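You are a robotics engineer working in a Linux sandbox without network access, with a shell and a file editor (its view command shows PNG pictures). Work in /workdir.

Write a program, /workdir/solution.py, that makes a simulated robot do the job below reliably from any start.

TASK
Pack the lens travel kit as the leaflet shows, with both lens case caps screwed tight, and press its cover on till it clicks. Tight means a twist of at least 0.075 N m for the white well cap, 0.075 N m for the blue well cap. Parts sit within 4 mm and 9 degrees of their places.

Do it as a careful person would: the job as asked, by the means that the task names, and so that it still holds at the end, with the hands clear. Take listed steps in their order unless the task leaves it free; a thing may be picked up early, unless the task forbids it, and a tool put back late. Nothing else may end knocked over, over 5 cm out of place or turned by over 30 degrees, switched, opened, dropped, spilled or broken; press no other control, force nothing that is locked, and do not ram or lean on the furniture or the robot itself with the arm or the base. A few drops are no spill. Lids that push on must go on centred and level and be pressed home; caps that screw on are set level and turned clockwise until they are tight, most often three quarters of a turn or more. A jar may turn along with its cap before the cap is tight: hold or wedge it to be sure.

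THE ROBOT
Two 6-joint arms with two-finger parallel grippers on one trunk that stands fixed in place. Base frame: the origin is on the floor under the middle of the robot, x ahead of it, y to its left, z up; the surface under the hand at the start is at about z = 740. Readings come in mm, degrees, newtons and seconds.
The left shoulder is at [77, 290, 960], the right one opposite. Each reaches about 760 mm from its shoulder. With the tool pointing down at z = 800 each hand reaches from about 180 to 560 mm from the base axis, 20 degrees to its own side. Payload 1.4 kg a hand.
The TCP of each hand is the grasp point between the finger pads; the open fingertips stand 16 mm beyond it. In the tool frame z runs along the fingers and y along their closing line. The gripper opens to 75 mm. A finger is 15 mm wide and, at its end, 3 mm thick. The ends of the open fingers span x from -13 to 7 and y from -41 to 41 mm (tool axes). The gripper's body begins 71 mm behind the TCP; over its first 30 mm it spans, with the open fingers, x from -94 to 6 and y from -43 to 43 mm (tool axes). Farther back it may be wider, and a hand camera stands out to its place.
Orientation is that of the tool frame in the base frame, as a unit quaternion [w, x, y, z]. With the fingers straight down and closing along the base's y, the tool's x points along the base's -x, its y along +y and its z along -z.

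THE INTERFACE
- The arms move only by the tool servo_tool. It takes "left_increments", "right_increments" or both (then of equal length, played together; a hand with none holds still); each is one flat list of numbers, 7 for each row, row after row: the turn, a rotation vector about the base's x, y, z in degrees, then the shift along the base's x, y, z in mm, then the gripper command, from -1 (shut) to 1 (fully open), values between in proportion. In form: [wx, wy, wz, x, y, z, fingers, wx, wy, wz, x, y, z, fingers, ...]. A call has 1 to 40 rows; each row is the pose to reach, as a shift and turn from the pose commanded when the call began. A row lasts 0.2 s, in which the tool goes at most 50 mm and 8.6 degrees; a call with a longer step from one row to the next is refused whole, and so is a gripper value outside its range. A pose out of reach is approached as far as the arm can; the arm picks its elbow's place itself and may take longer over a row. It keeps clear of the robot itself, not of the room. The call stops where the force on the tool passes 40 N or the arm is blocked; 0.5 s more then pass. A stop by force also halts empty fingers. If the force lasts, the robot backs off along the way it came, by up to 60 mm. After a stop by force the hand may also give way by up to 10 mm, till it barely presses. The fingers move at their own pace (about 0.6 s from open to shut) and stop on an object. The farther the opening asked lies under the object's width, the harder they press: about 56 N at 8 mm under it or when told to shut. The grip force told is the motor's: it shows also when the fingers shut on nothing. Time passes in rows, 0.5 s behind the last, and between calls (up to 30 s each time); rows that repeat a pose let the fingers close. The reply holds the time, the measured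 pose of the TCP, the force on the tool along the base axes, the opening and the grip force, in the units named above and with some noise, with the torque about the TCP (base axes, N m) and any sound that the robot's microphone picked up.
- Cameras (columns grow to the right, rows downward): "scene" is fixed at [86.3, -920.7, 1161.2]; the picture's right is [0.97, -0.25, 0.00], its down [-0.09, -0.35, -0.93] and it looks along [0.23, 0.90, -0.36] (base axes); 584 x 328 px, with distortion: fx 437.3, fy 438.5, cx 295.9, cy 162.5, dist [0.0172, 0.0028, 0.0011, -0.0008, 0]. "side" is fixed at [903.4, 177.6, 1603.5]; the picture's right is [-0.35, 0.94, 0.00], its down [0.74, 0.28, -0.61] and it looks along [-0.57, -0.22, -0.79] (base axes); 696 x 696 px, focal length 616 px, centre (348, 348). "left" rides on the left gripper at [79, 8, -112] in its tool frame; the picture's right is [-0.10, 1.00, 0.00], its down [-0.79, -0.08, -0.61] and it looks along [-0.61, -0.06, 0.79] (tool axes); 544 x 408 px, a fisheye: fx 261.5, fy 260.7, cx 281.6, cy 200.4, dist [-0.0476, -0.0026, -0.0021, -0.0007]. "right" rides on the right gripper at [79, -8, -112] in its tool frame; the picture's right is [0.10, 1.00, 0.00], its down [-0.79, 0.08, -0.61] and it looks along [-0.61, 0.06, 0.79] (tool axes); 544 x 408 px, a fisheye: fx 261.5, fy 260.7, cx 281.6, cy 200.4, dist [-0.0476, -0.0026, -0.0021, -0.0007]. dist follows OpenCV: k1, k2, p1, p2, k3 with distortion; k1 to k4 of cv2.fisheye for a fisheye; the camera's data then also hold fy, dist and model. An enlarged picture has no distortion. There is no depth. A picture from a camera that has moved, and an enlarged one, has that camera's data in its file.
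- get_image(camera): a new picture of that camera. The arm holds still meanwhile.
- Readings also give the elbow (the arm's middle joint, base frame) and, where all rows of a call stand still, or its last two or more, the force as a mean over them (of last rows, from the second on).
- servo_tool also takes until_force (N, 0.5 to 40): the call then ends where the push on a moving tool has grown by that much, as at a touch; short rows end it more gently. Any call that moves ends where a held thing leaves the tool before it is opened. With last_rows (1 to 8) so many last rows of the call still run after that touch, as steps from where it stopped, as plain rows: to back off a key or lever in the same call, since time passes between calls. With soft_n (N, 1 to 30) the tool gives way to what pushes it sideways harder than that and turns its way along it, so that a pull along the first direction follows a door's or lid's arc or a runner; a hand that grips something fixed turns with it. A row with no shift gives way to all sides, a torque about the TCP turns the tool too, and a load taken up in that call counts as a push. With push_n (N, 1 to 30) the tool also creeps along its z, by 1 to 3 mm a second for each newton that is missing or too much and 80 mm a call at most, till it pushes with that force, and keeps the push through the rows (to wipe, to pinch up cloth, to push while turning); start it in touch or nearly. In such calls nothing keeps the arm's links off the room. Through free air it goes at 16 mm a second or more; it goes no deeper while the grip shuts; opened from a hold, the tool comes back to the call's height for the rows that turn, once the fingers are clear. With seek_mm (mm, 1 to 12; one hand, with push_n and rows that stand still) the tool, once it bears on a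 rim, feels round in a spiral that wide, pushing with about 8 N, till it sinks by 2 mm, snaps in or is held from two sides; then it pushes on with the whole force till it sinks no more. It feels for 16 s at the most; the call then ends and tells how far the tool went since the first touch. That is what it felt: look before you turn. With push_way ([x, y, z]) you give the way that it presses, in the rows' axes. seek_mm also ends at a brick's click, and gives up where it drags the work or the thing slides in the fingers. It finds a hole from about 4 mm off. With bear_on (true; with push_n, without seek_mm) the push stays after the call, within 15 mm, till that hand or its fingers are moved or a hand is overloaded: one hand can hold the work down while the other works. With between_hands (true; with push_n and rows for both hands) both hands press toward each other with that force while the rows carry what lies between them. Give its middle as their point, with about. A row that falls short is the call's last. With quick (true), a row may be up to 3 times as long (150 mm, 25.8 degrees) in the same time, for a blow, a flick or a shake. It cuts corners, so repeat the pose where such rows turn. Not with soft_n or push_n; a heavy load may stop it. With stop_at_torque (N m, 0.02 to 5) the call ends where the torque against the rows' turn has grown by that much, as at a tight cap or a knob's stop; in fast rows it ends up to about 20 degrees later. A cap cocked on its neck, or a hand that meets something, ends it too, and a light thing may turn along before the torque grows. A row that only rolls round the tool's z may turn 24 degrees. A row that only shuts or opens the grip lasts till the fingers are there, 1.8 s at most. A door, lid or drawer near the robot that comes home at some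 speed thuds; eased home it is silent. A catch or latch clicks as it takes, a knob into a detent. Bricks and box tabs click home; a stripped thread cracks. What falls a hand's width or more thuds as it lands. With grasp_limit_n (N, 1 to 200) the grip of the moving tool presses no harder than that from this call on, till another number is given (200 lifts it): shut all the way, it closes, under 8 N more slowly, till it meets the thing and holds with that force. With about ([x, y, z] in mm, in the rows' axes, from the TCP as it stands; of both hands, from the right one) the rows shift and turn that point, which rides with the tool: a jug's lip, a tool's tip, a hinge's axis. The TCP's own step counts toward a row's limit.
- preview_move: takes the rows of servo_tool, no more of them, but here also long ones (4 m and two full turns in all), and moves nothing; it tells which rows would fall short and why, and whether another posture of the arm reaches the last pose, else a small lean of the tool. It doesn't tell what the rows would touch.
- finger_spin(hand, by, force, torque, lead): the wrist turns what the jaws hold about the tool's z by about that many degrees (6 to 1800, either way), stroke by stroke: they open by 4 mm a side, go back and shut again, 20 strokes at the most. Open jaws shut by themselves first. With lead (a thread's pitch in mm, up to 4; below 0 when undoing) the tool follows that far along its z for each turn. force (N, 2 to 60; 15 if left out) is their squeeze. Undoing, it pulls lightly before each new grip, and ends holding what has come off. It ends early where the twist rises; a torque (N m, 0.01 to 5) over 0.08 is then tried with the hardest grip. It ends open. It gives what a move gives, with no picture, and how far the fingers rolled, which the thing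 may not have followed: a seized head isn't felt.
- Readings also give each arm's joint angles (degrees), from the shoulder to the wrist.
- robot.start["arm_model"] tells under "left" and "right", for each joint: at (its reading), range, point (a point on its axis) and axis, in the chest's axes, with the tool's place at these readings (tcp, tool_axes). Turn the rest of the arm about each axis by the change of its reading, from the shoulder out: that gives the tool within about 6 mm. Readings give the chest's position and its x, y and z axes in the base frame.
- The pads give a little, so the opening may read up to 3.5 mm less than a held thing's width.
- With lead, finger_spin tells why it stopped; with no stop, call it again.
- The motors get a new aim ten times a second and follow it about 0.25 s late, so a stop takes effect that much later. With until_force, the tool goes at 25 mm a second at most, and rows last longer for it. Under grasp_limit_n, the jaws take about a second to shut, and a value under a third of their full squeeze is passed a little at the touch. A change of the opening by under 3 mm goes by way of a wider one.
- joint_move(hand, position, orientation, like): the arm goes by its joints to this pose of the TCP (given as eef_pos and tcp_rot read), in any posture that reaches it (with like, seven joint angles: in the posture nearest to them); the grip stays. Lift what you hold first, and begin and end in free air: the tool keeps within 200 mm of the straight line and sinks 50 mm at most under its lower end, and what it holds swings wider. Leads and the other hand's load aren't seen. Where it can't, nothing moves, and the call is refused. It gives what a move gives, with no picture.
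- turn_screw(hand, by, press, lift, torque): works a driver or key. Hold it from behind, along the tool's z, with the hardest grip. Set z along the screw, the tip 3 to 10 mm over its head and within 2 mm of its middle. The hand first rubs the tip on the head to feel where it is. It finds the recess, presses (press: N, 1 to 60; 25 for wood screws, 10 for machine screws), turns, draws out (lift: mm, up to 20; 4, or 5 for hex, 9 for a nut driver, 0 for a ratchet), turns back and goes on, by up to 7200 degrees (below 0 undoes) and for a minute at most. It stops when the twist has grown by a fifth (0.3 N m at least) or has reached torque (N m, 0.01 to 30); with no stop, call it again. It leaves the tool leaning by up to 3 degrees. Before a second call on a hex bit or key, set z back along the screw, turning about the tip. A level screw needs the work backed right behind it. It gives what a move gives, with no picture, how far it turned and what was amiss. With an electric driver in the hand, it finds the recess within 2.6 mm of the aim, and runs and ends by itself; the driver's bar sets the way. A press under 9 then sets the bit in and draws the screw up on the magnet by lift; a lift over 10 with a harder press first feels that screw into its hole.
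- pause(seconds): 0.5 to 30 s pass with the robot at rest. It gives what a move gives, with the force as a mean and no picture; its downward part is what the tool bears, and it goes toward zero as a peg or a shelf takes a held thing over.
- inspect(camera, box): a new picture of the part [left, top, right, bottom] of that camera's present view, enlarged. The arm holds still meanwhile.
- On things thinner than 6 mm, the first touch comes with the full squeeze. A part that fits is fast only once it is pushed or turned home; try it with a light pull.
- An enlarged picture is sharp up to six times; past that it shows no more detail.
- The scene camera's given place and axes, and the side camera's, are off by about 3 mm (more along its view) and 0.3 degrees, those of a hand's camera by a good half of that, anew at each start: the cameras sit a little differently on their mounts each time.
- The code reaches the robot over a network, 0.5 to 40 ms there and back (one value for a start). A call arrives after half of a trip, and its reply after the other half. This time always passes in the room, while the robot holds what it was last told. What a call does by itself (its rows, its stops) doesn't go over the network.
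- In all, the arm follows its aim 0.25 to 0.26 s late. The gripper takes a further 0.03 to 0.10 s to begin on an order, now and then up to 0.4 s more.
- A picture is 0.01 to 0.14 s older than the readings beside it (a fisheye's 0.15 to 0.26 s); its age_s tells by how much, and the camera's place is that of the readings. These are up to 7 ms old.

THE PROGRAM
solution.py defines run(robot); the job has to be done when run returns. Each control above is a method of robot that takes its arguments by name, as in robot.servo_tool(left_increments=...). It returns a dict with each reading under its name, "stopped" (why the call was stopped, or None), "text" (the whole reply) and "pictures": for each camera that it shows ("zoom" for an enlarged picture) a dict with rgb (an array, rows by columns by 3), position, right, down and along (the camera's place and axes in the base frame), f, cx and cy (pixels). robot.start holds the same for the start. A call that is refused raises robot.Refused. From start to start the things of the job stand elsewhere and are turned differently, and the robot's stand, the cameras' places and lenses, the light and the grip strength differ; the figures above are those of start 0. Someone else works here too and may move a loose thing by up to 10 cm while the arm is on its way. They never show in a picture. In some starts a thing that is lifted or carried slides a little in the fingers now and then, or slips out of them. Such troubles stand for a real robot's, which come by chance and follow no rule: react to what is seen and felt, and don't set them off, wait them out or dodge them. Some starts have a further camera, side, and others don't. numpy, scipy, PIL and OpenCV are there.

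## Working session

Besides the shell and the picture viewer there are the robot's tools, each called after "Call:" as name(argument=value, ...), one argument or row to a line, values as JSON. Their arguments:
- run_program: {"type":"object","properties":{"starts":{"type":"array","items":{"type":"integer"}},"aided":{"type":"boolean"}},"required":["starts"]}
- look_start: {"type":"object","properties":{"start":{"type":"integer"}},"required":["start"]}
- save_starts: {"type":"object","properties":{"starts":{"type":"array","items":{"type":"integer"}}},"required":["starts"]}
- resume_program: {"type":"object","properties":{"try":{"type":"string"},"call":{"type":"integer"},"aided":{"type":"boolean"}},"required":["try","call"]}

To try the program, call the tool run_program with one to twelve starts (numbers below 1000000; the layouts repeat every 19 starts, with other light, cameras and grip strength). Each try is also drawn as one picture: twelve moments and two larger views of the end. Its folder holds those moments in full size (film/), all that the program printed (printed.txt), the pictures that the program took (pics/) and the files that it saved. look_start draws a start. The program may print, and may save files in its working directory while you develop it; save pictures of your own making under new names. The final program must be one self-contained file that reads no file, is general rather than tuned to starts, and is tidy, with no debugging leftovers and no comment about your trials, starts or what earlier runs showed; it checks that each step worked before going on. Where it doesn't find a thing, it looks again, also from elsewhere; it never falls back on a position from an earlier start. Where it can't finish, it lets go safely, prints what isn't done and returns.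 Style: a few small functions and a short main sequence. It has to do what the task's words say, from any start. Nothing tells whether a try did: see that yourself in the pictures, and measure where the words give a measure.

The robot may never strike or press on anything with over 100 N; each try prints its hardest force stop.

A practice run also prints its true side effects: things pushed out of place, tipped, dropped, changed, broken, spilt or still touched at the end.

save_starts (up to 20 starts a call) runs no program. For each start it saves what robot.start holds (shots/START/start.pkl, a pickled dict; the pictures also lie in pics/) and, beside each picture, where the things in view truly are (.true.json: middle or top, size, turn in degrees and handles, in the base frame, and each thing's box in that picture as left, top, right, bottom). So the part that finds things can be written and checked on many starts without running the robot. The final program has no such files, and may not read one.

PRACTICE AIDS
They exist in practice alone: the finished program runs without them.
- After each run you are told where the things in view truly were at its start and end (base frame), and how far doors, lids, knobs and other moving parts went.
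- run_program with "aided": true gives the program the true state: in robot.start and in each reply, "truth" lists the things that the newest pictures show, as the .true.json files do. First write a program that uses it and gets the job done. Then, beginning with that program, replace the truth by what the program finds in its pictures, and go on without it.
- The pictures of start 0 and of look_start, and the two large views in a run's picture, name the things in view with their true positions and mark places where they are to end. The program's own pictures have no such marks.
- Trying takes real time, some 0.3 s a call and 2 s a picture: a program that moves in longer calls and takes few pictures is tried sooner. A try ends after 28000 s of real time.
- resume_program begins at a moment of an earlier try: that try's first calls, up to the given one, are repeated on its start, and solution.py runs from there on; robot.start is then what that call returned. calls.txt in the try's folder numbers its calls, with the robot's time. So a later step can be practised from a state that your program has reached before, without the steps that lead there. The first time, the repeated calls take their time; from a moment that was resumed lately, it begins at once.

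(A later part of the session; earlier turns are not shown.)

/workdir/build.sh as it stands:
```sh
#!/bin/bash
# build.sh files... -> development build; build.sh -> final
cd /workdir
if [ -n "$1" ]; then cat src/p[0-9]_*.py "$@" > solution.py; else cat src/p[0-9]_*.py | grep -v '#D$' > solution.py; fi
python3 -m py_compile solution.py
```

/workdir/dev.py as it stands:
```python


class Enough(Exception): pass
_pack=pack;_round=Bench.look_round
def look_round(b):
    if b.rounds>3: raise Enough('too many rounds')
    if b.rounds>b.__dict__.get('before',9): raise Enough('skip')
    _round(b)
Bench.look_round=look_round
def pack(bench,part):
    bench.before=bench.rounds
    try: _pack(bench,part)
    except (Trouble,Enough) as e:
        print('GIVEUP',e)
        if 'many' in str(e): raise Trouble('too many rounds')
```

```bash
cd /workdir && ./build.sh dev.py rec.py && wc -l solution.py src/*.py
```

```text
  1324 solution.py
   123 src/p1_geom.py
   140 src/p2_models.py
   249 src/p3_vision.py
   233 src/p4_hand.py
   164 src/p5_bench.py
   113 src/p6_plan.py
   219 src/p7_skills.py
    40 src/p8_main.py
  2605 total
```

```bash
cd /workdir && cat src/p4_hand.py src/p7_skills.py src/p8_main.py
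```

```text
# ---------------------------------------------------------------- moving

CRUISE = 905


class Hand:
    """One arm with its gripper and camera. Its poses are true ones, as far as the arm's errors are known."""

    def __init__(self, robot, side):
        self.robot, self.side, self.sign = robot, side, 1 if side == 'left' else -1
        self.base = np.array([60.0, 300 * self.sign, 960])
        self.errors, self.drift, self.white = ERROR_MEAN, np.eye(4), np.full(3, 170.0)
        self.q, self.play, self.heard = np.zeros(6), 0, ''
        self.note(robot.start)
        self.command, self.doubt, self.opening = self.reading, 1, 75
        self.lens = robot.start['pictures'][side]
        self.mount, self.mount_error = inv(self.reading) @ camera_pose(self.lens), np.eye(4)

    def note(self, reply):
        w, x, y, z = reply[self.side + '_tcp_rot']
        self.reading = pose(Rotation.from_quat([x, y, z, w]).as_matrix(), reply[self.side + '_eef_pos'])
        q = joints(self.base, self.reading)
        self.play = np.clip(self.play + (q[0] - self.q[0]) / 0.15, -1, 1)
        self.q, self.gap, self.reply, self.still = q, reply[self.side + '_finger_gap'], reply, False
        self.heard += reply.get('heard') or ''

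    def pose_at(self, q, play):
        return self.drift @ true_pose(self.base, q, play, self.errors)

    @property
    def pose(self):
        return self.pose_at(self.q, self.play)

    @property
    def camera(self):
        return self.mount_error @ self.mount

    def reading_for(self, T):
        reading = T
        for _ in range(3):
            q = joints(self.base, reading)
            reading = T @ inv(self.pose_at(q, self.play)) @ forward(self.base, q)
        return reading

    def pushing(self, T, force):
        """The command under which the soft joints make the tool, held up at pose T, push with this force."""
        reading = self.reading_for(T)
        q = joints(self.base, reading)
        levers = np.array([(forward(self.base, q + d) - forward(self.base, q))[:3, 3] for d in np.eye(6)])
        torques = np.degrees(levers @ force) / 1000
        return forward(self.base, np.clip(q + np.degrees(torques / STIFFNESS), JOINT_LOW, JOINT_HIGH))

    def posture(self, T):
        """By how many degrees the joints stay within their limits at pose T, and the elbow's angle there."""
        q = joints(self.base, T)
        if -8 < leeway(q) < 40:
            q = joints(self.base, self.reading_for(T))
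        return min(leeway(q), INWARD_SWING + self.sign * q[0]), q[2]

    def eased(self, T, elbow=0):
        """T, with the tool leaning outwards as far as the arm needs to reach it with its elbow so bent."""
        swing = math.radians(joints(self.base, T)[0])
        leaning = (changed(T, [a * math.sin(swing), -a * math.cos(swing), 0, 0, 0, 0]) for a in range(60))
        return next((U for U in leaning if np.greater(self.posture(U), (0, elbow)).all()), T)

    def send(self, commands, **options):
        """Plays these commanded poses; tells why the arm stopped, if it did."""
        for i in range(0, len(commands), 40):
            rows = [[*change(self.command, T), self.opening / 37.5 - 1] for T in commands[i:i + 40]]
            self.note(self.robot.servo_tool(**{self.side + '_increments': np.ravel(rows).tolist()}, **options))
            if self.reply['stopped'] or 'out of reach' in self.reply['text']:
                self.command, self.doubt = self.reading, 1
                return self.reply['stopped'] or 'out of reach'
            self.command = commands[i:i + 40][-1]
        return None

    def between(self, A, B, t):
        """A pose on the straight way from A to B, as far as the arm's reach and its wrist allow."""
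        qa, qb = joints(self.base, A), joints(self.base, B)
        T = pose(forward(self.base, qa + t * (qb - qa))[:3, :3], (A + t * (B - A))[:3, 3])
        drawn_in = (shift(*d * unit(self.base[:2] - T[:2, 3])) @ T for d in range(100))
        return next((U for U in drawn_in if joints(self.base, U)[2] > min(qa[2], qb[2], 40) - 2), T)

    def path(self, commands, step):
        """Rows through these commanded poses. The shoulder and elbow slow down early, or they overshoot and stick."""
        rows, ts = [], np.linspace(0, 1, 25)
        for A, B in zip([self.command] + commands, commands):
            line = [self.between(A, B, t) for t in ts]
            moves = np.array([change(*pair) for pair in zip(line, line[1:])])
            swings = abs(np.diff([joints(self.base, T)[1:3] / [1, 2] for T in line], axis=0)).max(1)
            ahead = np.cumsum(swings[::-1])[::-1] - swings / 2
            paces = [norm(moves[:, :3]) / 7.8, norm(moves[:, 3:]) / step, swings / np.minimum(0.4 + 0.45 * ahead, 5)]
            run = np.r_[0, np.cumsum(np.max(paces, axis=0) + 1e-6)]
            rows += [self.between(A, B, t) for t in np.interp(np.linspace(0, run[-1], int(run[-1]) + 2), run, ts)[1:]]
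        return rows

    def play_out(self, *commands, step):
        why = self.send(self.path(list(commands), step))
        if why:
            raise Trouble(f'the {self.side} arm was stopped: {why}')

    def move(self, *poses, step=35, elbow=0):
        self.play_out(*(self.reading_for(self.eased(self.eased(T, elbow))) for T in poses), step=step)

    def rest(self):
        """Waits in free air till the arm is still. Where it rests tells the robot's own command, which stops shift."""
        for _ in range(0 if self.still else 5):
            before = self.reading
            self.note(self.robot.pause(seconds=0.5))
            if norm((self.reading - before)[:3, 3]) < 1.2:
                print('     rest', self.side, change(self.command, self.reading), 'e %.0f' % self.q[2])  #D
                self.command = changed(self.command, self.doubt * change(self.command, self.reading))
                self.still, self.doubt = True, 0.5
                return

    def fly(self, T, height=CRUISE):
        """Goes up and across, to above T."""
        self.drift = np.eye(4)
        for _ in range(2):
            self.move(*(shift(z=max(0, height - end[2, 3])) @ end for end in (self.pose, T)), step=40, elbow=38)
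            self.rest()
            if norm((self.pose - T)[:2, 3]) < 9:
                return

    def settle(self, T):
        """Comes down to T, again and again till the joints' friction is made up for."""
        aim = shift(z=-1.5) @ T
        for tries in range(5):
            self.move(shift(z=18) @ aim, aim, aim, step=10)
            miss = (T - self.pose)[:3, 3]
            print('     settle', miss, 'e %.0f' % self.q[2])  #D
            if norm(miss) < 1.9 + 0.3 * tries:
                return
            aim = shift(*np.clip(0.8 * miss, -5, 5)) @ aim
        if norm(miss) > 5:
            raise Trouble(f'something is in the way of the {self.side} hand')

    def grip(self, opening):
        self.opening = min(opening, 75)
        self.send([self.command] * 2)

    def look(self, points=None):
        """A picture of the room about these points, or a wide one."""
        self.rest()
        box = [110, 40, 454, 70]
        if points is not None:
            c = apply(inv(self.pose @ self.camera), points).reshape(-1, 3)
            flat = np.clip(c[:, :2] / np.maximum(c[:, 2:], 1), -1.6, 1.6)
            middle, half = (flat.min(0) + flat.max(0)) / 2, np.clip(np.ptp(flat, axis=0).max() / 2, 0.18, 1.1)
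            (left, top), (right, bottom) = fisheye(self.lens, middle + [[-half, 0], [half, 0]])
            row, left = int(np.clip((top + bottom) / 2, 10, 398)), int(np.clip(left, 0, 500))
            box = [left, row - 10, int(np.clip(right, left + 40, 544)), row + 10]
        picture = self.robot.inspect(camera=self.side, box=box)['pictures']['zoom']
        self.reading = camera_pose(picture) @ inv(self.mount)
        self.q = joints(self.base, self.reading)
        return View(self, picture)

    def sight_fingers(self, views):
        """Learns how the camera sits on the gripper, from pictures that show the open fingers."""
        for view in views:
            view.pose = self.mount
            view.free[:] = 0
            view.free[:int(view.project([6, 0, -22])[1])] = 1
        fingers = [(solid, 'dark') for solid in finger_solids(75)]
        self.mount_error = inv(fit(views, fingers, np.eye(4), [0.01, 0.01, 0.01, 1.5, 1.5, 2]).pose)


def camera_pose(picture):
    axes = np.array([picture['right'], picture['down'], picture['along']]).T
    return pose(Rotation.from_matrix(axes).as_matrix(), picture['position'])


def fisheye(lens, flat):
    """The pixels that a fisheye lens gives to points on the plane at unit depth."""
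    angle = np.arctan(norm(flat))[:, None]
    bent = angle * (1 + angle ** [2, 4, 6, 8] @ np.array(lens['dist']))[:, None]
    return unit(flat) * bent * [lens['f'], lens['fy']] + [lens['cx'], lens['cy']]


class Kit:
    """The kit's base. Each sight of it tells where it is and refines the arms' errors, by a Kalman filter."""

    def __init__(self, hands, T):
        self.hands = hands
        self.state = np.r_[ERROR_MEAN, ERROR_MEAN, T[:2, 3], heading(T)]
        self.covariance = np.diag(np.r_[ERROR_SPREAD, ERROR_SPREAD, 50, 50, 20] ** 2)

    @staticmethod
    def pose_of(state):
        return shift(state[-3], state[-2], PLATE) @ turn(z=state[-1])

    @property
    def pose(self):
        return self.pose_of(self.state)

    def sight(self, view, guess):
        """Tells whether this picture shows the kit near the guess; if so, its camera's pose is set right by it."""
        seen = fit([view], KIT_BASE, guess, [3, 3, 3, 20, 20, 20], reach=3)
        if seen.support < 0.7:
            guess = match_kit(view, guess, 40, range(-9, 10, 3), (0.94, 1, 1.06)).pose
            seen = max(seen, fit([view], KIT_BASE, guess, [5, 5, 5, 30, 30, 30]), key=lambda f: f.count)
        print('     kit', view.hand.side, '%.2f' % seen.support, seen.count, change(self.pose, seen.pose))  #D
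        if seen.support < 0.6 or seen.count < 90:
            return False
        self.update(view, seen)
        view.pose = self.pose @ inv(seen.pose) @ view.pose
        return True

    def whiteness(self, view):
        """The colour of the white top in a picture that has sighted the kit."""
        spots = apply(self.pose, [[x, y, 0] for x in (-98, -54, -5, 70, 98) for y in (-26, -6, 28, 68)])
        return np.percentile(sample(view.raw, view.project(spots)), 70, axis=0)

    def update(self, view, seen):
        hand, in_tool = view.hand, inv(view.tool) @ seen.pose
        first = 23 * self.hands.index(hand)

        def miss(state):
            return change(self.pose_of(state), true_pose(hand.base, view.q, view.play, state[first:first + 23]) @ in_tool)

        now = miss(self.state)
        H = np.zeros((6, len(self.state)))
        for i in [*range(first, first + 23), -3, -2, -1]:
            H[:, i] = (now - miss(self.state + 0.01 * np.eye(len(self.state))[i])) / 0.01
        noise = seen.covariance + np.diag(np.repeat([0.08, 0.4], 3) ** 2 + (0.02 * now) ** 2)
        if now @ np.linalg.solve(H @ self.covariance @ H.T + noise, now) > 25:
            self.covariance[-3:, -3:] += np.diag(now[[3, 4, 2]] ** 2 + 1) * 10
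        gain = self.covariance @ H.T @ np.linalg.inv(H @ self.covariance @ H.T + noise)
        self.state, self.covariance = self.state + gain @ now, self.covariance - gain @ H @ self.covariance
        for hand, errors in zip(self.hands, self.state[:46].reshape(2, 23)):
            hand.errors = errors




# ---------------------------------------------------------------- handling a part

TIGHT = 0.18  # N m; well over what the caps need, as the torque is only reckoned from the motors
CAP_PRESS = 10  # N; keeps the lens case wedged in its pocket


class Errand:
    """The way of one part, from where it stands to its seat. held is its pose in the tool's frame."""

    def __init__(self, bench, part):
        self.bench, self.part, self.planner = bench, part, Planner(bench, part)
        self.hand = self.held = None

    @property
    def seat(self):
        return self.bench.kit.pose @ self.part.seat

    def close_on(self, width):
        self.hand.grip(0)
        print('     gap', self.hand.gap, self.hand.reply[self.hand.side + '_grasp_force'])  #D
        if not 0.8 * self.part.holds[0].width - 2 < self.hand.gap < width + 1.5:
            self.hand.grip(self.hand.gap + 8)
            raise Trouble('the fingers missed it')

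    def approach(self, grip):
        """Comes down over the part, and makes sure of its place on the way."""
        bench, part, hand, views = self.bench, self.part, grip.hand, []
        self.hand = hand
        bench.use(hand)
        hand.opening = self.planner.opening(grip.width, part.pose @ grip.reach)
        T, part.pose = part.pose, None
        for go in (hand.fly, hand.move):
            go(shift(z=42) @ T @ grip.reach)
            views.append(bench.look_at(hand, part, T))
            old = T  #D
            T = stand(views, part, T, 8).pose
            print('     pre %.2f %.2f' % (stand(views[-1:], part, T, 3).score, paint_share(views[-1], part, T)), change(old, T), 'z %.1f' % T[2, 3])  #D
            if stand(views[-1:], part, T, 3).score < 0.35 or paint_share(views[-1], part, T) < 0.15:
                raise Trouble('it is not where it was')
        part.pose = T

    def pick(self, grip):
        part, hand = self.part, self.hand
        T, part.pose = part.pose, None
        hand.settle(T @ grip.reach)
        self.close_on(grip.width)
        x, _, z = (inv(hand.pose) @ T @ grip.reach)[:3, 3]
        self.held, part.showing = shift(x, 0, z) @ inv(grip.tool), part.solids
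        hand.move(shift(z=25) @ hand.pose, step=8)

    def measure(self, guess, spread, both=True):
        """Fits the part against the kit. The guess is a function, since the kit and the hand are set right first."""
        bench, hand, other = self.bench, self.hand, self.bench.other_hand(self.hand)
        solids = [apply(guess(), corners) for corners, _ in self.part.showing]
        gripper = list(apply(hand.pose, finger_solids(hand.gap) + GRIPPER))
        bench.follow_kit(hand, solids)
        views = [bench.look_at(hand, self.part, guess())]
        if both and bench.sight_kit(other, solids + gripper):
            views.append(bench.look_at(other, self.part, guess(), gripper))
        seen = max((fit(views, self.part.showing, guess(), spread, reach) for reach in (3, 9)), key=lambda f: f.count)
        print('     seen %.2f' % seen.support, [len(trace(v, self.part.showing, seen.pose, 1)) for v in views], change(guess(), seen.pose))  #D
        return seen

    def sight_held(self, both=True):
        """Looks how the part sits in the fingers. It can slide and swivel along the pads, but not across them."""
        across = self.held[1, :3] ** 2
        swivel = 3 if self.part.solids is CASE else 0.1
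        spread = np.r_[0.3 + 3 * across[:2], swivel, (2.5 if both else 1) / (1 + 3 * across ** 4)]
        seen = self.measure(lambda: self.hand.pose @ self.held, spread, both)
        if self.hand.gap < 2 or seen.support < 0.3:
            raise Trouble('it is no longer held as it should be')
        self.held = inv(self.hand.pose) @ seen.pose

    def sunk_below(self, T):
        """How far the part is below this pose, if it is not beside it."""
        off = (T - self.hand.pose @ self.held)[:3, 3]
        return off[2] if norm(off[:2]) < 13 else -np.inf

    def peck(self, aim):
        """Lowers the part onto its seat's mouth.

        A snug part comes down leaning and a little short, so that its lowest edge drops in. It is then pushed on
        against the far wall and set upright. The last push is straight down, so that a bevel can lead it in.
        """
        def tool(way, depth, leaning, short):
            tilt = np.degrees(np.cross([0, 0, 1], 1.4 * leaning * way / self.part.size))
            return aim @ shift(*-short * way) @ shift(z=-depth) @ turn(*tilt) @ inv(self.held)

        ways = [np.r_[self.part.snug * signs, 0] for signs in itertools.product((-1, 1), repeat=2)]
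        way = min(ways, key=lambda way: self.planner.cost(self.hand, tool(way, 0, 1, 0), self.hand.gap, 0, 8))
        stages = [(-8, 1, 2.3, 0, 0), (6, 1, 2.3, 0, 0.4), (6, 1, 0, 3, 1), (6, 1, 0, 3, 1),
                  (6, 0, 0, 1.5, 2.5), (7, 0, 0, 0, 4)]
        self.hand.play_out(*(self.hand.pushing(tool(way, *stage), aim[:3, :3] @ (on * unit(way) - [0, 0, down]))
                             for *stage, on, down in stages), step=3.5)
        print('     peck', way[:2], (inv(self.seat) @ aim)[:2, 3], change(np.eye(4), inv(self.seat) @ self.hand.pose @ self.held))  #D

    def insert(self):
        """Carries the part over its seat, measures it there and feels for the mouth in a widening spiral."""
        hand = self.hand
        depth = -self.part.seat[2, 3] if self.part.seat[2, 3] < 0 else 9
        for _ in range(3):
            before = self.seat
            hand.fly(self.seat @ inv(self.held), 945 if self.part.solids is HANDLE else CRUISE)
            self.sight_held(both=False)
            if norm((self.seat - before)[:3, 3]) < 10:
                break
        hand.move(shift(z=depth + 60) @ self.seat @ inv(self.held), elbow=32)
        for tries in range(14):
            hand.move(*(shift(z=depth + z) @ self.seat @ inv(self.held) for z in (25, 8)), step=12)
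            hand.rest()
            if tries % 2 == 0:
                self.sight_held()
            mouth = shift(z=depth) @ self.seat
            self.peck(shift(*apply(turn(z=137 * tries), [0.7 * math.sqrt(max(tries - 1, 0)), 0, 0])) @ mouth)
            if self.sunk_below(mouth) > np.clip(depth / 2, 4, 7):
                hand.play_out(hand.pushing(shift(z=-1) @ self.seat @ inv(self.held), [0, 0, -3]), step=4)
                print('     home', change(np.eye(4), inv(self.seat) @ hand.pose @ self.held))  #D
                if self.sunk_below(self.seat) > -4.5:
                    return
            hand.move(shift(z=depth - (hand.pose @ self.held - self.seat)[2, 3] + 5) @ hand.pose, step=6)
        raise Trouble('it would not go in')

    def let_go(self):
        hand = self.hand
        hand.send(hand.path([shift(z=-3) @ hand.reading], 10))
        hand.grip(self.planner.opening(hand.gap + 1, hand.pose))
        hand.move(shift(z=40) @ hand.pose, step=10)

    def regrip(self):
        """Grips the cap anew, where a hand has the longest stroke ahead of it."""
        bench, planner = self.bench, self.planner
        self.let_go()
        bench.follow_kit(self.hand, self.part.hulls(self.seat))
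        costs = planner.costs(self.seat, False)[:, :1]
        strokes = np.cumprod([turned(costs, -angle) < 15 for angle in range(0, 195, 15)], axis=0).sum(0)
        costs[bench.hands.index(self.hand)] -= 3
        self.hand, tool, _, width = planner.cheapest(costs - 2 * strokes + (np.array(TILTS)[:, None] / 18) ** 2)
        height = 0 if self.hand is bench.working else CRUISE
        bench.use(self.hand)
        self.hand.opening, self.held = planner.opening(width, self.seat @ tool), inv(tool)
        self.hand.fly(shift(z=30) @ self.seat @ tool, height)
        bench.follow_kit(self.hand, self.part.hulls(self.seat))
        self.hand.settle(self.seat @ tool)
        self.close_on(width)

    def twist(self):
        """Presses the cap down and turns it clockwise; tells how far, and whether it met the set torque."""
        hand, start = self.hand, self.hand.pose
        arc = (self.seat @ turn(z=-angle) @ inv(self.seat) @ start for angle in np.arange(0, 200, 2.5))
        arc = itertools.takewhile(lambda T: self.planner.cost(hand, shift(z=3) @ T, hand.gap, 0, 0) < 20, arc)
        commands = [hand.pushing(T, [0, 0, -CAP_PRESS]) for T in arc]
        hand.play_out(*commands[:1], step=8)
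        why = hand.send(commands, stop_at_torque=TIGHT)
        return (20 - heading(hand.pose @ inv(start))) % 360 - 20, 'torque' in (why or '')

    def screw_tight(self):
        """Turns the cap, stroke by stroke, till a fresh grip meets the set torque at once."""
        total = 0
        for _ in range(10):
            self.regrip()
            angle, tight = self.twist()
            total += angle
            print('     twist', self.hand.side, 'tilt %.0f turn %.0f' % (180 - lean(self.hand.pose), angle), tight, self.hand.gap, (inv(self.seat) @ self.hand.pose @ self.held)[:3, 3])  #D
            if tight and angle < 15:
                if total < 200:
                    raise Trouble('it jammed on its neck')
                return
        raise Trouble('it did not get tight')

    def press_home(self):
        """Presses on the cover, harder each time, till it has clicked."""
        hand, T = self.hand, self.hand.pose
        for force in (12, 18, 25):
            hand.send(hand.path([hand.pushing(T, [0, 0, -force])] * 2, 6))
            if 'snap' in hand.heard or 'click' in hand.heard:
                return
        raise Trouble('it did not click')

    def check_seated(self):
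        """Looks whether the part sits in its place; if not, it is noted where it stands instead."""
        part = self.part
        part.showing = sunk(part.solids, -part.seat[2, 3])
        seen = self.measure(lambda: self.seat, [2, 2, 0.5, 1, 1, 3])
        off = change(self.seat, seen.pose)
        part.pose = seen.pose if seen.support > 0.3 else None
        part.packed = part.pose is not None and norm(off[:3]) < 8 and norm(off[3:]) < 4
        if not part.packed:
            raise Trouble('it does not sit in its place')

    def set_down(self, T):
        self.hand.fly(T @ inv(self.held))
        self.hand.move(*(shift(z=z) @ T @ inv(self.held) for z in (20, -5)), step=8)
        self.let_go()

    def run(self):
        """Takes the part to its seat and makes it fast there, or takes it to a stopover."""
        part = self.part
        for _ in range(2):  # An awkward grip is chosen anew after the close look.
            cost, grip, stopover = self.planner.plan()
            print('==', part.name, REC.n, grip.hand.side, 'cost %.1f width %d tilt %.0f z %.0f' % (cost, grip.width, 180 - lean(grip.tool), grip.tool[2, 3]), part.pose[:3, 3], 'HOP' * (stopover is not None))  #D
            if cost > 1000:
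                part.pose = None
                raise Trouble('no hand gets at it')
            self.approach(grip)
            if cost < 8:
                break
        self.pick(grip)
        if stopover is not None:
            return self.set_down(stopover)
        part.seat, self.hand.heard = self.planner.best_seat(grip, self.held), ''
        self.insert()
        if part.name.endswith('cap'):
            self.screw_tight()
        elif part.solids is HANDLE:
            self.press_home()
        self.let_go()
        self.check_seated()


def back_off(hand):
    """Lowers what the hand may hold till it rests, lets go and rises."""
    if hand.opening == 0 and hand.gap > 2:
        for _ in range(25):
            if hand.send(hand.path([shift(z=-8) @ hand.command], 8)) or (hand.reading - hand.command)[2, 3] > 6:
                break
    hand.grip(max(hand.opening, hand.gap + 8))
    hand.send(hand.path([hand.reading_for(hand.eased(shift(z=60) @ hand.pose))], 10))


def pack(bench, part):
    for _ in range(5):
        try:
            bench.find(part)
            alike = [other for other in bench.others(None) if other.name == part.name and not other.packed]
            if len(alike) > 1:
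                share_out(bench, alike)
            Errand(bench, part).run()
        except Trouble as trouble:
            print(f'The {part.name}: {trouble}.')
            print('TROUBLE', REC.n)  #D
            back_off(bench.working)
        if part.packed:
            return
    raise Trouble(f'the {part.name} could not be packed')


def run(robot):
    bench = Bench(robot)
    try:
        bench.survey()
        for part in bench.parts:
            pack(bench, part)
        bench.use(None)
        print('The kit is packed and its cover has clicked on.')
    except (Trouble, robot.Refused) as trouble:
        back_off(bench.working)
        print(f'Stopped: {trouble}. Not done:', ', '.join(part.name for part in bench.parts if not part.packed))
```

```bash
cd /workdir && cat src/p5_bench.py src/p6_plan.py; cat dev.py su.py pr.sh
```

```text
# ---------------------------------------------------------------- the bench

# Places to look from: x, y, z, and the tool's roll, outward lean and turn.
STATIONS = {'right': [(450, -50, 950, 10, 28, 20), (450, -250, 950, 0, 25, -10), (560, -380, 950, 0, 38, 10),
                      (450, -480, 950, -10, 25, 40), (270, -480, 950, 0, 0, -20), (270, -280, 950, 0, 5, 25),
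                      (290, -70, 950, 0, 0, -20)],
            'left': [(420, 80, 950, -10, 25, -20), (520, 260, 950, 0, 30, 10), (440, 400, 950, 10, 20, -35),
                     (300, 400, 950, 0, 0, -20), (290, 140, 950, 0, 0, 25)]}
FIRST_STATIONS = [(420, -20, 950, 10, 25, 20), (350, 0, 960, 0, 15, 0), (450, 0, 970, 0, 35, 0)]
KIT_STATIONS = [(-90, 60, 900, 0, 0, -40), (-20, 20, 900, -12, 30, -80), (-30, 0, 885, 12, 20, 30),
                (-40, 20, 885, 0, 10, 85)]
SIDESTEPS = [(0, 0, 0, 0, 0, 0), (-30, -50, -30, 0, 0, 30), (50, 30, -20, 0, 5, -30)]


def station(hand, x, y, z, roll, outward, spin):
    return shift(x, y, z) @ turn(z=bearing([x, y, z] - hand.base)) @ turn(roll, -outward) @ turn(z=spin) @ DOWN


class Bench:
    """The two hands, and what they have seen on the table."""

    def __init__(self, robot):
        self.hands = [Hand(robot, 'right'), Hand(robot, 'left')]
        self.parts, self.spares = leaflet_parts(), spare_parts()
        self.kit, self.tray, self.working, self.rounds = None, None, self.hands[1], 0

    def parking(self, hand):
        """Where an idle hand waits: aside, with its camera overlooking the kit."""
        x, y = self.kit.pose[:2, 3] if self.kit else (430, 30)
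        place = np.array([300, y + 330 * hand.sign, 970])
        spin = np.clip(bearing([x, y, 0] - place) - bearing(place - hand.base), -75, 75)
        return station(hand, *place, 0, 0, spin) @ turn(y=-52)

    def use(self, hand):
        """Makes room for a hand."""
        idle, self.working = self.working, hand
        if idle is not hand:
            idle.fly(self.parking(idle))

    def visit(self, hand, stations):
        self.use(hand)
        for place in stations:
            hand.fly(station(hand, *place), 885)
            yield hand.look()

    def find_kit(self):
        for view in self.visit(self.hands[0], FIRST_STATIONS):
            score, T = match_kit(view, shift(430, 30, PLATE), 200, range(0, 360, 5))
            if score > 0.4:
                self.kit = Kit(self.hands, T)
                return
        raise Trouble("the kit's base is not in sight")

    def calibrate(self, hand):
        """Learns the errors of an arm and its camera by looking at the kit from several sides."""
        x, y = self.kit.pose[:2, 3]
        stations = [(x + dx, y + dy * hand.sign, *rest) for dx, dy, *rest in KIT_STATIONS]
        corners = apply(self.kit.pose, KIT_CORNERS)
        wide, close = zip(*((view, hand.look(corners)) for view in self.visit(hand, stations)))
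        hand.sight_fingers(wide)
        for view in close:
            view.refresh()
            if self.kit.sight(view, self.kit.pose):
                hand.white = self.kit.whiteness(view)

    def look_round(self):
        """Looks over the table, each time from other places. Each loose part gets the surest place that is vacant."""
        sidestep, finds = SIDESTEPS[self.rounds % len(SIDESTEPS)], {}
        self.rounds += 1
        hands = self.working, self.other_hand(self.working)
        views = [view for hand in hands for view in self.visit(hand, np.add(STATIONS[hand.side], sidestep))]
        earlier = {part: part.pose for part in self.parts + self.spares if not part.packed}
        for part in earlier:
            part.pose, part.showing = None, sunk(part.solids, 12 * part.racked)
        for part in sorted(earlier, key=lambda part: -part.size.max()):
            if part.name not in finds:
                finds[part.name] = search(views, part)
                print('  find', part.name, *['%.2f %s' % (s, T[:3, 3].round()) for s, T in finds[part.name][:6] if s > 0.2])  #D
            places = [T for score, T in finds[part.name] if score > 0.4]
            places += [T for other, T in earlier.items() if other.name == part.name and T is not None]
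            part.pose = next((T for T in places if self.vacant(part, T)), None)
        self.find_tray(views)

    def find_tray(self, views):
        """Fits the rim of the tray under the tool rack; the mirror and the tube in that rack tell about where it is."""
        mirror, tube = (part for part in self.parts if part.solids is MIRROR or part.solids is TUBE)
        if all(part.pose is not None and not part.packed for part in (mirror, tube)):
            along = bearing((mirror.pose - tube.pose)[:, 3]) - 90
            self.tray = shift(*tube.pose[:2, 3], TABLE) @ turn(z=along) @ shift(-40, 13)
        if self.tray is not None:
            near = views_of(views, self.tray[:3, 3], 6)
            seen = fit(near, TRAY_RIM, self.tray, [0.01, 0.01, 3, 10, 10, 0.01], 10)
            print('  find tray %.2f' % seen.support, change(self.tray, seen.pose))  #D
            self.tray = seen.pose if seen.support > 0.4 else self.tray

    def find(self, part):
        for _ in SIDESTEPS:
            if part.pose is None:
                self.look_round()
        if part.pose is None:
            raise Trouble(f'the {part.name} is not in sight')

    def survey(self):
        """Finds the kit, the arms' errors and the parts."""
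        self.find_kit()
        for hand in self.hands:
            self.calibrate(hand)
        for part in self.parts:
            self.find(part)

    def others(self, part):
        return [other for other in self.parts + self.spares if other is not part and other.pose is not None]

    def vacant(self, part, T):
        taken = [(other.pose, other.size + 30 * (part.racked and other.racked)) for other in self.others(part)]
        taken.append((self.kit.pose, KIT_SIZE))
        return all(np.any(abs(apply(inv(U) @ T, part.core)[:2]) > size[:2] / 2 + 4) for U, size in taken)

    def other_hand(self, hand):
        return self.hands[hand is self.hands[0]]

    def look_at(self, hand, part, T, screens=()):
        """A close picture of a part at about pose T."""
        corners = apply(T, np.vstack([corners for corners, _ in part.solids]))
        view = hand.look(corners[:, None] + block((20, 20, -10), (20, 20, 10)))
        nearer = [other for other in self.others(part)
                  if norm((other.pose - view.pose)[:2, 3]) < norm((T - view.pose)[:2, 3]) and other.solids is not CASE]
        view.hide([hull for other in nearer for hull in other.hulls(other.pose)] + list(screens))
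        return view

    def sight_kit(self, hand, screens=(), guess=None):
        """Looks at the kit and sets the hand's pose right by it; tells whether it was in sight."""
        guess = self.kit.pose if guess is None else guess
        packed = [part for part in self.parts if part.packed]
        view = hand.look(apply(guess, KIT_CORNERS))
        view.hide([hull for part in packed for hull in part.hulls(guess @ part.seat)] + list(screens))
        if not self.kit.sight(view, guess):
            return False
        hand.drift = view.pose @ inv(hand.pose @ hand.camera) @ hand.drift
        for part in packed:
            part.pose = self.kit.pose @ part.seat
        return True

    def follow_kit(self, hand, screens=()):
        """Makes sure of the kit's place. If it is gone from there, each hand looks for it round about."""
        if self.sight_kit(hand, screens):
            return
        for watcher in (hand, self.other_hand(hand)):
            guess = match_kit(watcher.look(), self.kit.pose, 130, range(-60, 65, 5)).pose
            if self.sight_kit(watcher, screens, guess) or self.sight_kit(watcher, screens):
                return
        raise Trouble("the kit's base is not in sight")

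    def obstacles(self, part):
        """The other parts, the tray and its rack, the leaflet that leans behind it, the kit and the table."""
        x, y = self.tray[:2, 3]
        walls = [(4, 238, 10, -157.5, 0), (4, 238, 10, 157.5, 0), (318, 4, 10, 0, -117.5), (318, 4, 10, 0, 117.5),
                 (40, 220, 18, 40, 0), (318, 238, 2, 0, 0)]
        hulls = [hull for other in self.others(part) for hull in other.hulls(other.pose)]
        hulls += [apply(self.tray, block((w, d, h), x=dx, y=dy)) for w, d, h, dx, dy in walls]
        hulls.append(np.array([[x + dx, y + dy, TABLE + h] for dy in (88, 560) for dx, h in ((165, 0), (340, 280))]))
        return hulls + [apply(self.kit.pose, block((*KIT_SIZE[:2], -3))), block((4000, 4000, TABLE - 2))]


# ---------------------------------------------------------------- choosing a grip

# tool is the tool's pose on the part once the jaws have closed, reach that before.
Grip = collections.namedtuple('Grip', 'hand tool reach width')
Plan = collections.namedtuple('Plan', 'cost grip stopover')
TILTS = (*range(-30, 70, 5), 68, 71, 73, 75)


def tool_on_part(hold, azimuth, tilt):
    """The tool's pose on a part: its pads on an upright line, the lowest fingertip corner at the hold's height."""
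    height = hold.tips + hold.bite * math.cos(math.radians(tilt)) + 6.5 * abs(math.sin(math.radians(tilt)))
    return shift(hold.x, 0, height) @ turn(z=azimuth) @ turn(y=-tilt) @ DOWN @ shift(0.5, 0, hold.bite - 16)


def turned(costs, angle):
    """The costs of the grips if the part stands turned by this angle."""
    return np.roll(costs, -angle // ROUND.step, axis=-1)


class Planner:
    """Weighs the grips on one part by how well the arms reach them and how clear they stay of other things."""

    def __init__(self, bench, part):
        self.bench, self.part = bench, part
        around = np.r_[np.arange(0, 360, 7.5) + heading(bench.kit.pose), np.arange(0, 360, 90) + heading(bench.tray)]
        self.ways = np.array([[math.cos(a) * math.cos(b), math.sin(a) * math.cos(b), math.sin(b)]
                              for a in np.radians(around) for b in np.radians([0, 10, 20, 32, 45, 60, 75, 90])])
        self.extents = np.array([(hull @ self.ways.T).max(0) for hull in bench.obstacles(part)])
        self.idle = {hand: bench.parking(bench.other_hand(hand)) for hand in bench.hands}

    def clearances(self, hulls):
        """How far these solids stay from each obstacle, if they come from above."""
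        nearest = (np.array(hulls) @ self.ways.T).min(1)
        return (nearest[:, None] - self.extents).max(2).min(0)

    def cost(self, hand, T, width, slack=5, lift=25):
        """Grows near the joints' limits, other things and the idle hand; a stretched arm is hard to steer."""
        room, _ = hand.posture(T)
        above, elbow = hand.posture(shift(z=lift) @ T) if room > 0 else (0, 0)
        if above <= 0:
            return np.inf
        clear = self.clearances(apply(T, finger_solids(width, slack) + GRIPPER))
        apart = norm((T - self.idle[hand])[:2, 3])
        return 10 * np.exp(np.r_[-room / 1.5, -1 - room / 6, (28 - elbow) / 6, -clear / 2.5, (130 - apart) / 15]).sum()

    def costs(self, T, taking, turns=(0,)):
        """The cost of each grip, by hand, hold, tilt and azimuth, to take or leave the part at pose T in any of these turns."""
        table = np.full((2, len(self.part.holds), len(TILTS), len(ROUND)), np.inf)
        for index in np.ndindex(table.shape):
            hold = self.part.holds[index[1]]
            if any((ROUND[index[3]] - angle) % 360 in hold.bearings for angle in turns):
                hand, tool, reach, width = self.grip(index)
                cost = self.cost(hand, T @ reach, width, 11) if taking else self.cost(hand, T @ tool, width)
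                table[index] = cost + (TILTS[index[2]] / 35) ** 2 + hold.risk
        return table

    def grip(self, index):
        hold = self.part.holds[index[1]]
        tool = tool_on_part(hold, ROUND[index[3]], TILTS[index[2]])
        return Grip(self.bench.hands[index[0]], tool, turn(z=hold.skew) @ tool, hold.width)

    def cheapest(self, costs):
        return self.grip(np.unravel_index(costs.argmin(), costs.shape))

    def picks(self):
        return self.costs(self.part.pose, True)

    def places(self):
        """The costs at the seat, where the camera of a steeply tilted tool sees little of the kit."""
        costs = self.costs(self.bench.kit.pose @ self.part.seat, False) + (np.array(TILTS)[:, None] / 48) ** 8
        costs[:, [hold.risk >= RISKY for hold in self.part.holds]] = np.inf
        return np.min([turned(costs, angle) for angle in self.part.turns], axis=0)

    def stopovers(self):
        """Free places on the tray where the part can be set down and gripped anew."""
        room = lathe((norm(self.part.size[:2]) / 2, 4))
        spots = [self.bench.tray @ shift(x, y, TRAY - TABLE) for x in (-105, -35, 110) for y in (-65, 0, 65)]
        return [T for T in spots if not self.part.racked and self.clearances([apply(T, room)]).min() > 4]

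    def plan(self):
        """The best grip that takes the part to its seat, or first to a stopover if that is much easier."""
        picks, places = self.picks(), self.places()
        plans = [Plan((picks + places).min(), self.cheapest(picks + places), None)]
        for spot in self.stopovers() if plans[0].cost > picks.min() + places.min() + 10 else []:
            costs = self.costs(spot, False, ROUND)
            for angle in ROUND:
                there, on = picks + turned(costs, angle), turned(costs, angle) + places
                plans.append(Plan(there.min() + on.min() + 10, self.cheapest(there), spot @ turn(z=angle)))
        return min(plans, key=lambda plan: plan.cost)

    def best_seat(self, grip, held):
        """The seat, in the turn that the hand best brings the held part to."""
        return min((self.part.seat @ turn(z=angle) for angle in self.part.turns),
                   key=lambda seat: self.cost(grip.hand, self.bench.kit.pose @ seat @ inv(held), grip.width))

    def opening(self, width, T):
        """The jaws' opening, at tool pose T, that leaves the most room to both the part and its neighbours."""
        def crowding(slack):
            clear = self.clearances(apply(T, finger_solids(width, slack)))
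            return np.exp(-np.r_[clear, slack / 2] / 2.5).sum()
        return width + min(range(6, 20, 2), key=crowding)


def share_out(bench, alike):
    """Of parts that are alike, gives each seat the one that is best brought there."""
    planners = [Planner(bench, part) for part in alike]
    picks, places = [(planner.picks(), planner.part.pose) for planner in planners], [p.places() for p in planners]
    best = min(itertools.permutations(picks),
               key=lambda order: sum(min((pick + place).min(), 1e3) for (pick, _), place in zip(order, places)))
    for part, (_, T) in zip(alike, best):
        part.pose = T


class Enough(Exception): pass
_pack=pack;_round=Bench.look_round
def look_round(b):
    if b.rounds>3: raise Enough('too many rounds')
    if b.rounds>b.__dict__.get('before',9): raise Enough('skip')
    _round(b)
Bench.look_round=look_round
def pack(bench,part):
    bench.before=bench.rounds
    try: _pack(bench,part)
    except (Trouble,Enough) as e:
        print('GIVEUP',e)
        if 'many' in str(e): raise Trouble('too many rounds')
# su.py runs : one line per run part: pecks, low scores, troubles
import sys,glob,re
for d in sorted(x for r in sys.argv[1:] for x in glob.glob(f'/workdir/runs/{r}')):
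    L=[l.strip() for l in open(d+'/printed.txt') if l.strip()];out=[];cur=None
    def flush():
        if cur: out.append(cur['h']+('' if cur['p']==1 else ' P%d'%cur['p'])+''.join(' '+x for x in cur['x']))
    for l in L:
        w=l.split()
        if l.startswith('=='):
            flush();m=re.match(r'== (\D+) (\d+) (\w)\w+ cost (\S+) width (\d+) tilt (\d+)',l);n=m[1].split()
            cur=dict(h='%s@%s%s%s'%(n[0][:3]+(n[1][0] if len(n)>1 else ''),m[2],m[3],m[6])+(' c'+m[4] if float(m[4])>12 else '')+' HOP'*('HOP' in l),p=0,x=[])
            continue
        X=cur['x'] if cur else out
        if w[0]=='peck': cur['p']+=1
        elif w[0]=='twist': X.append('%s%s:%s%s'%(w[1][0],w[3],w[5],'T'*(w[6]=='True')))
        elif w[0] in('pre','seen') and float(w[1])<.55: X.append(w[0]+w[1])
        elif w[0]=='kit' and (float(w[2])<.6 or int(w[3])<90): X.append('k'+w[1][0]+'!')
        elif w[0]=='TEXT':
            t=re.sub(r"'stops so far[^']*',? ?",'',l.split('[',1)[1]).replace('stopped in row','row')
            if len(t)>3 and 'torque grew' not in t: X.append('<%s %s>'%(w[1],t[1:70]))
        elif w[0] in('The','Stopped:','GIVEUP','Traceback','NOTE'): X.append('{%s}'%l[:70])
        elif l.startswith('find tray'): X.append('ROUND(%s)'%w[2])
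    flush();print(d.split('/')[-1],' | '.join(out)[:1800])
#!/bin/bash
# pr.sh run [pattern-to-drop]
grep . /workdir/runs/$1/printed.txt | grep -v "${2:- kit \|settle\|TEXT\| find }" | tr -s ' ' | sed '/seen/s/\] \[.*//' | cut -c1-130
```

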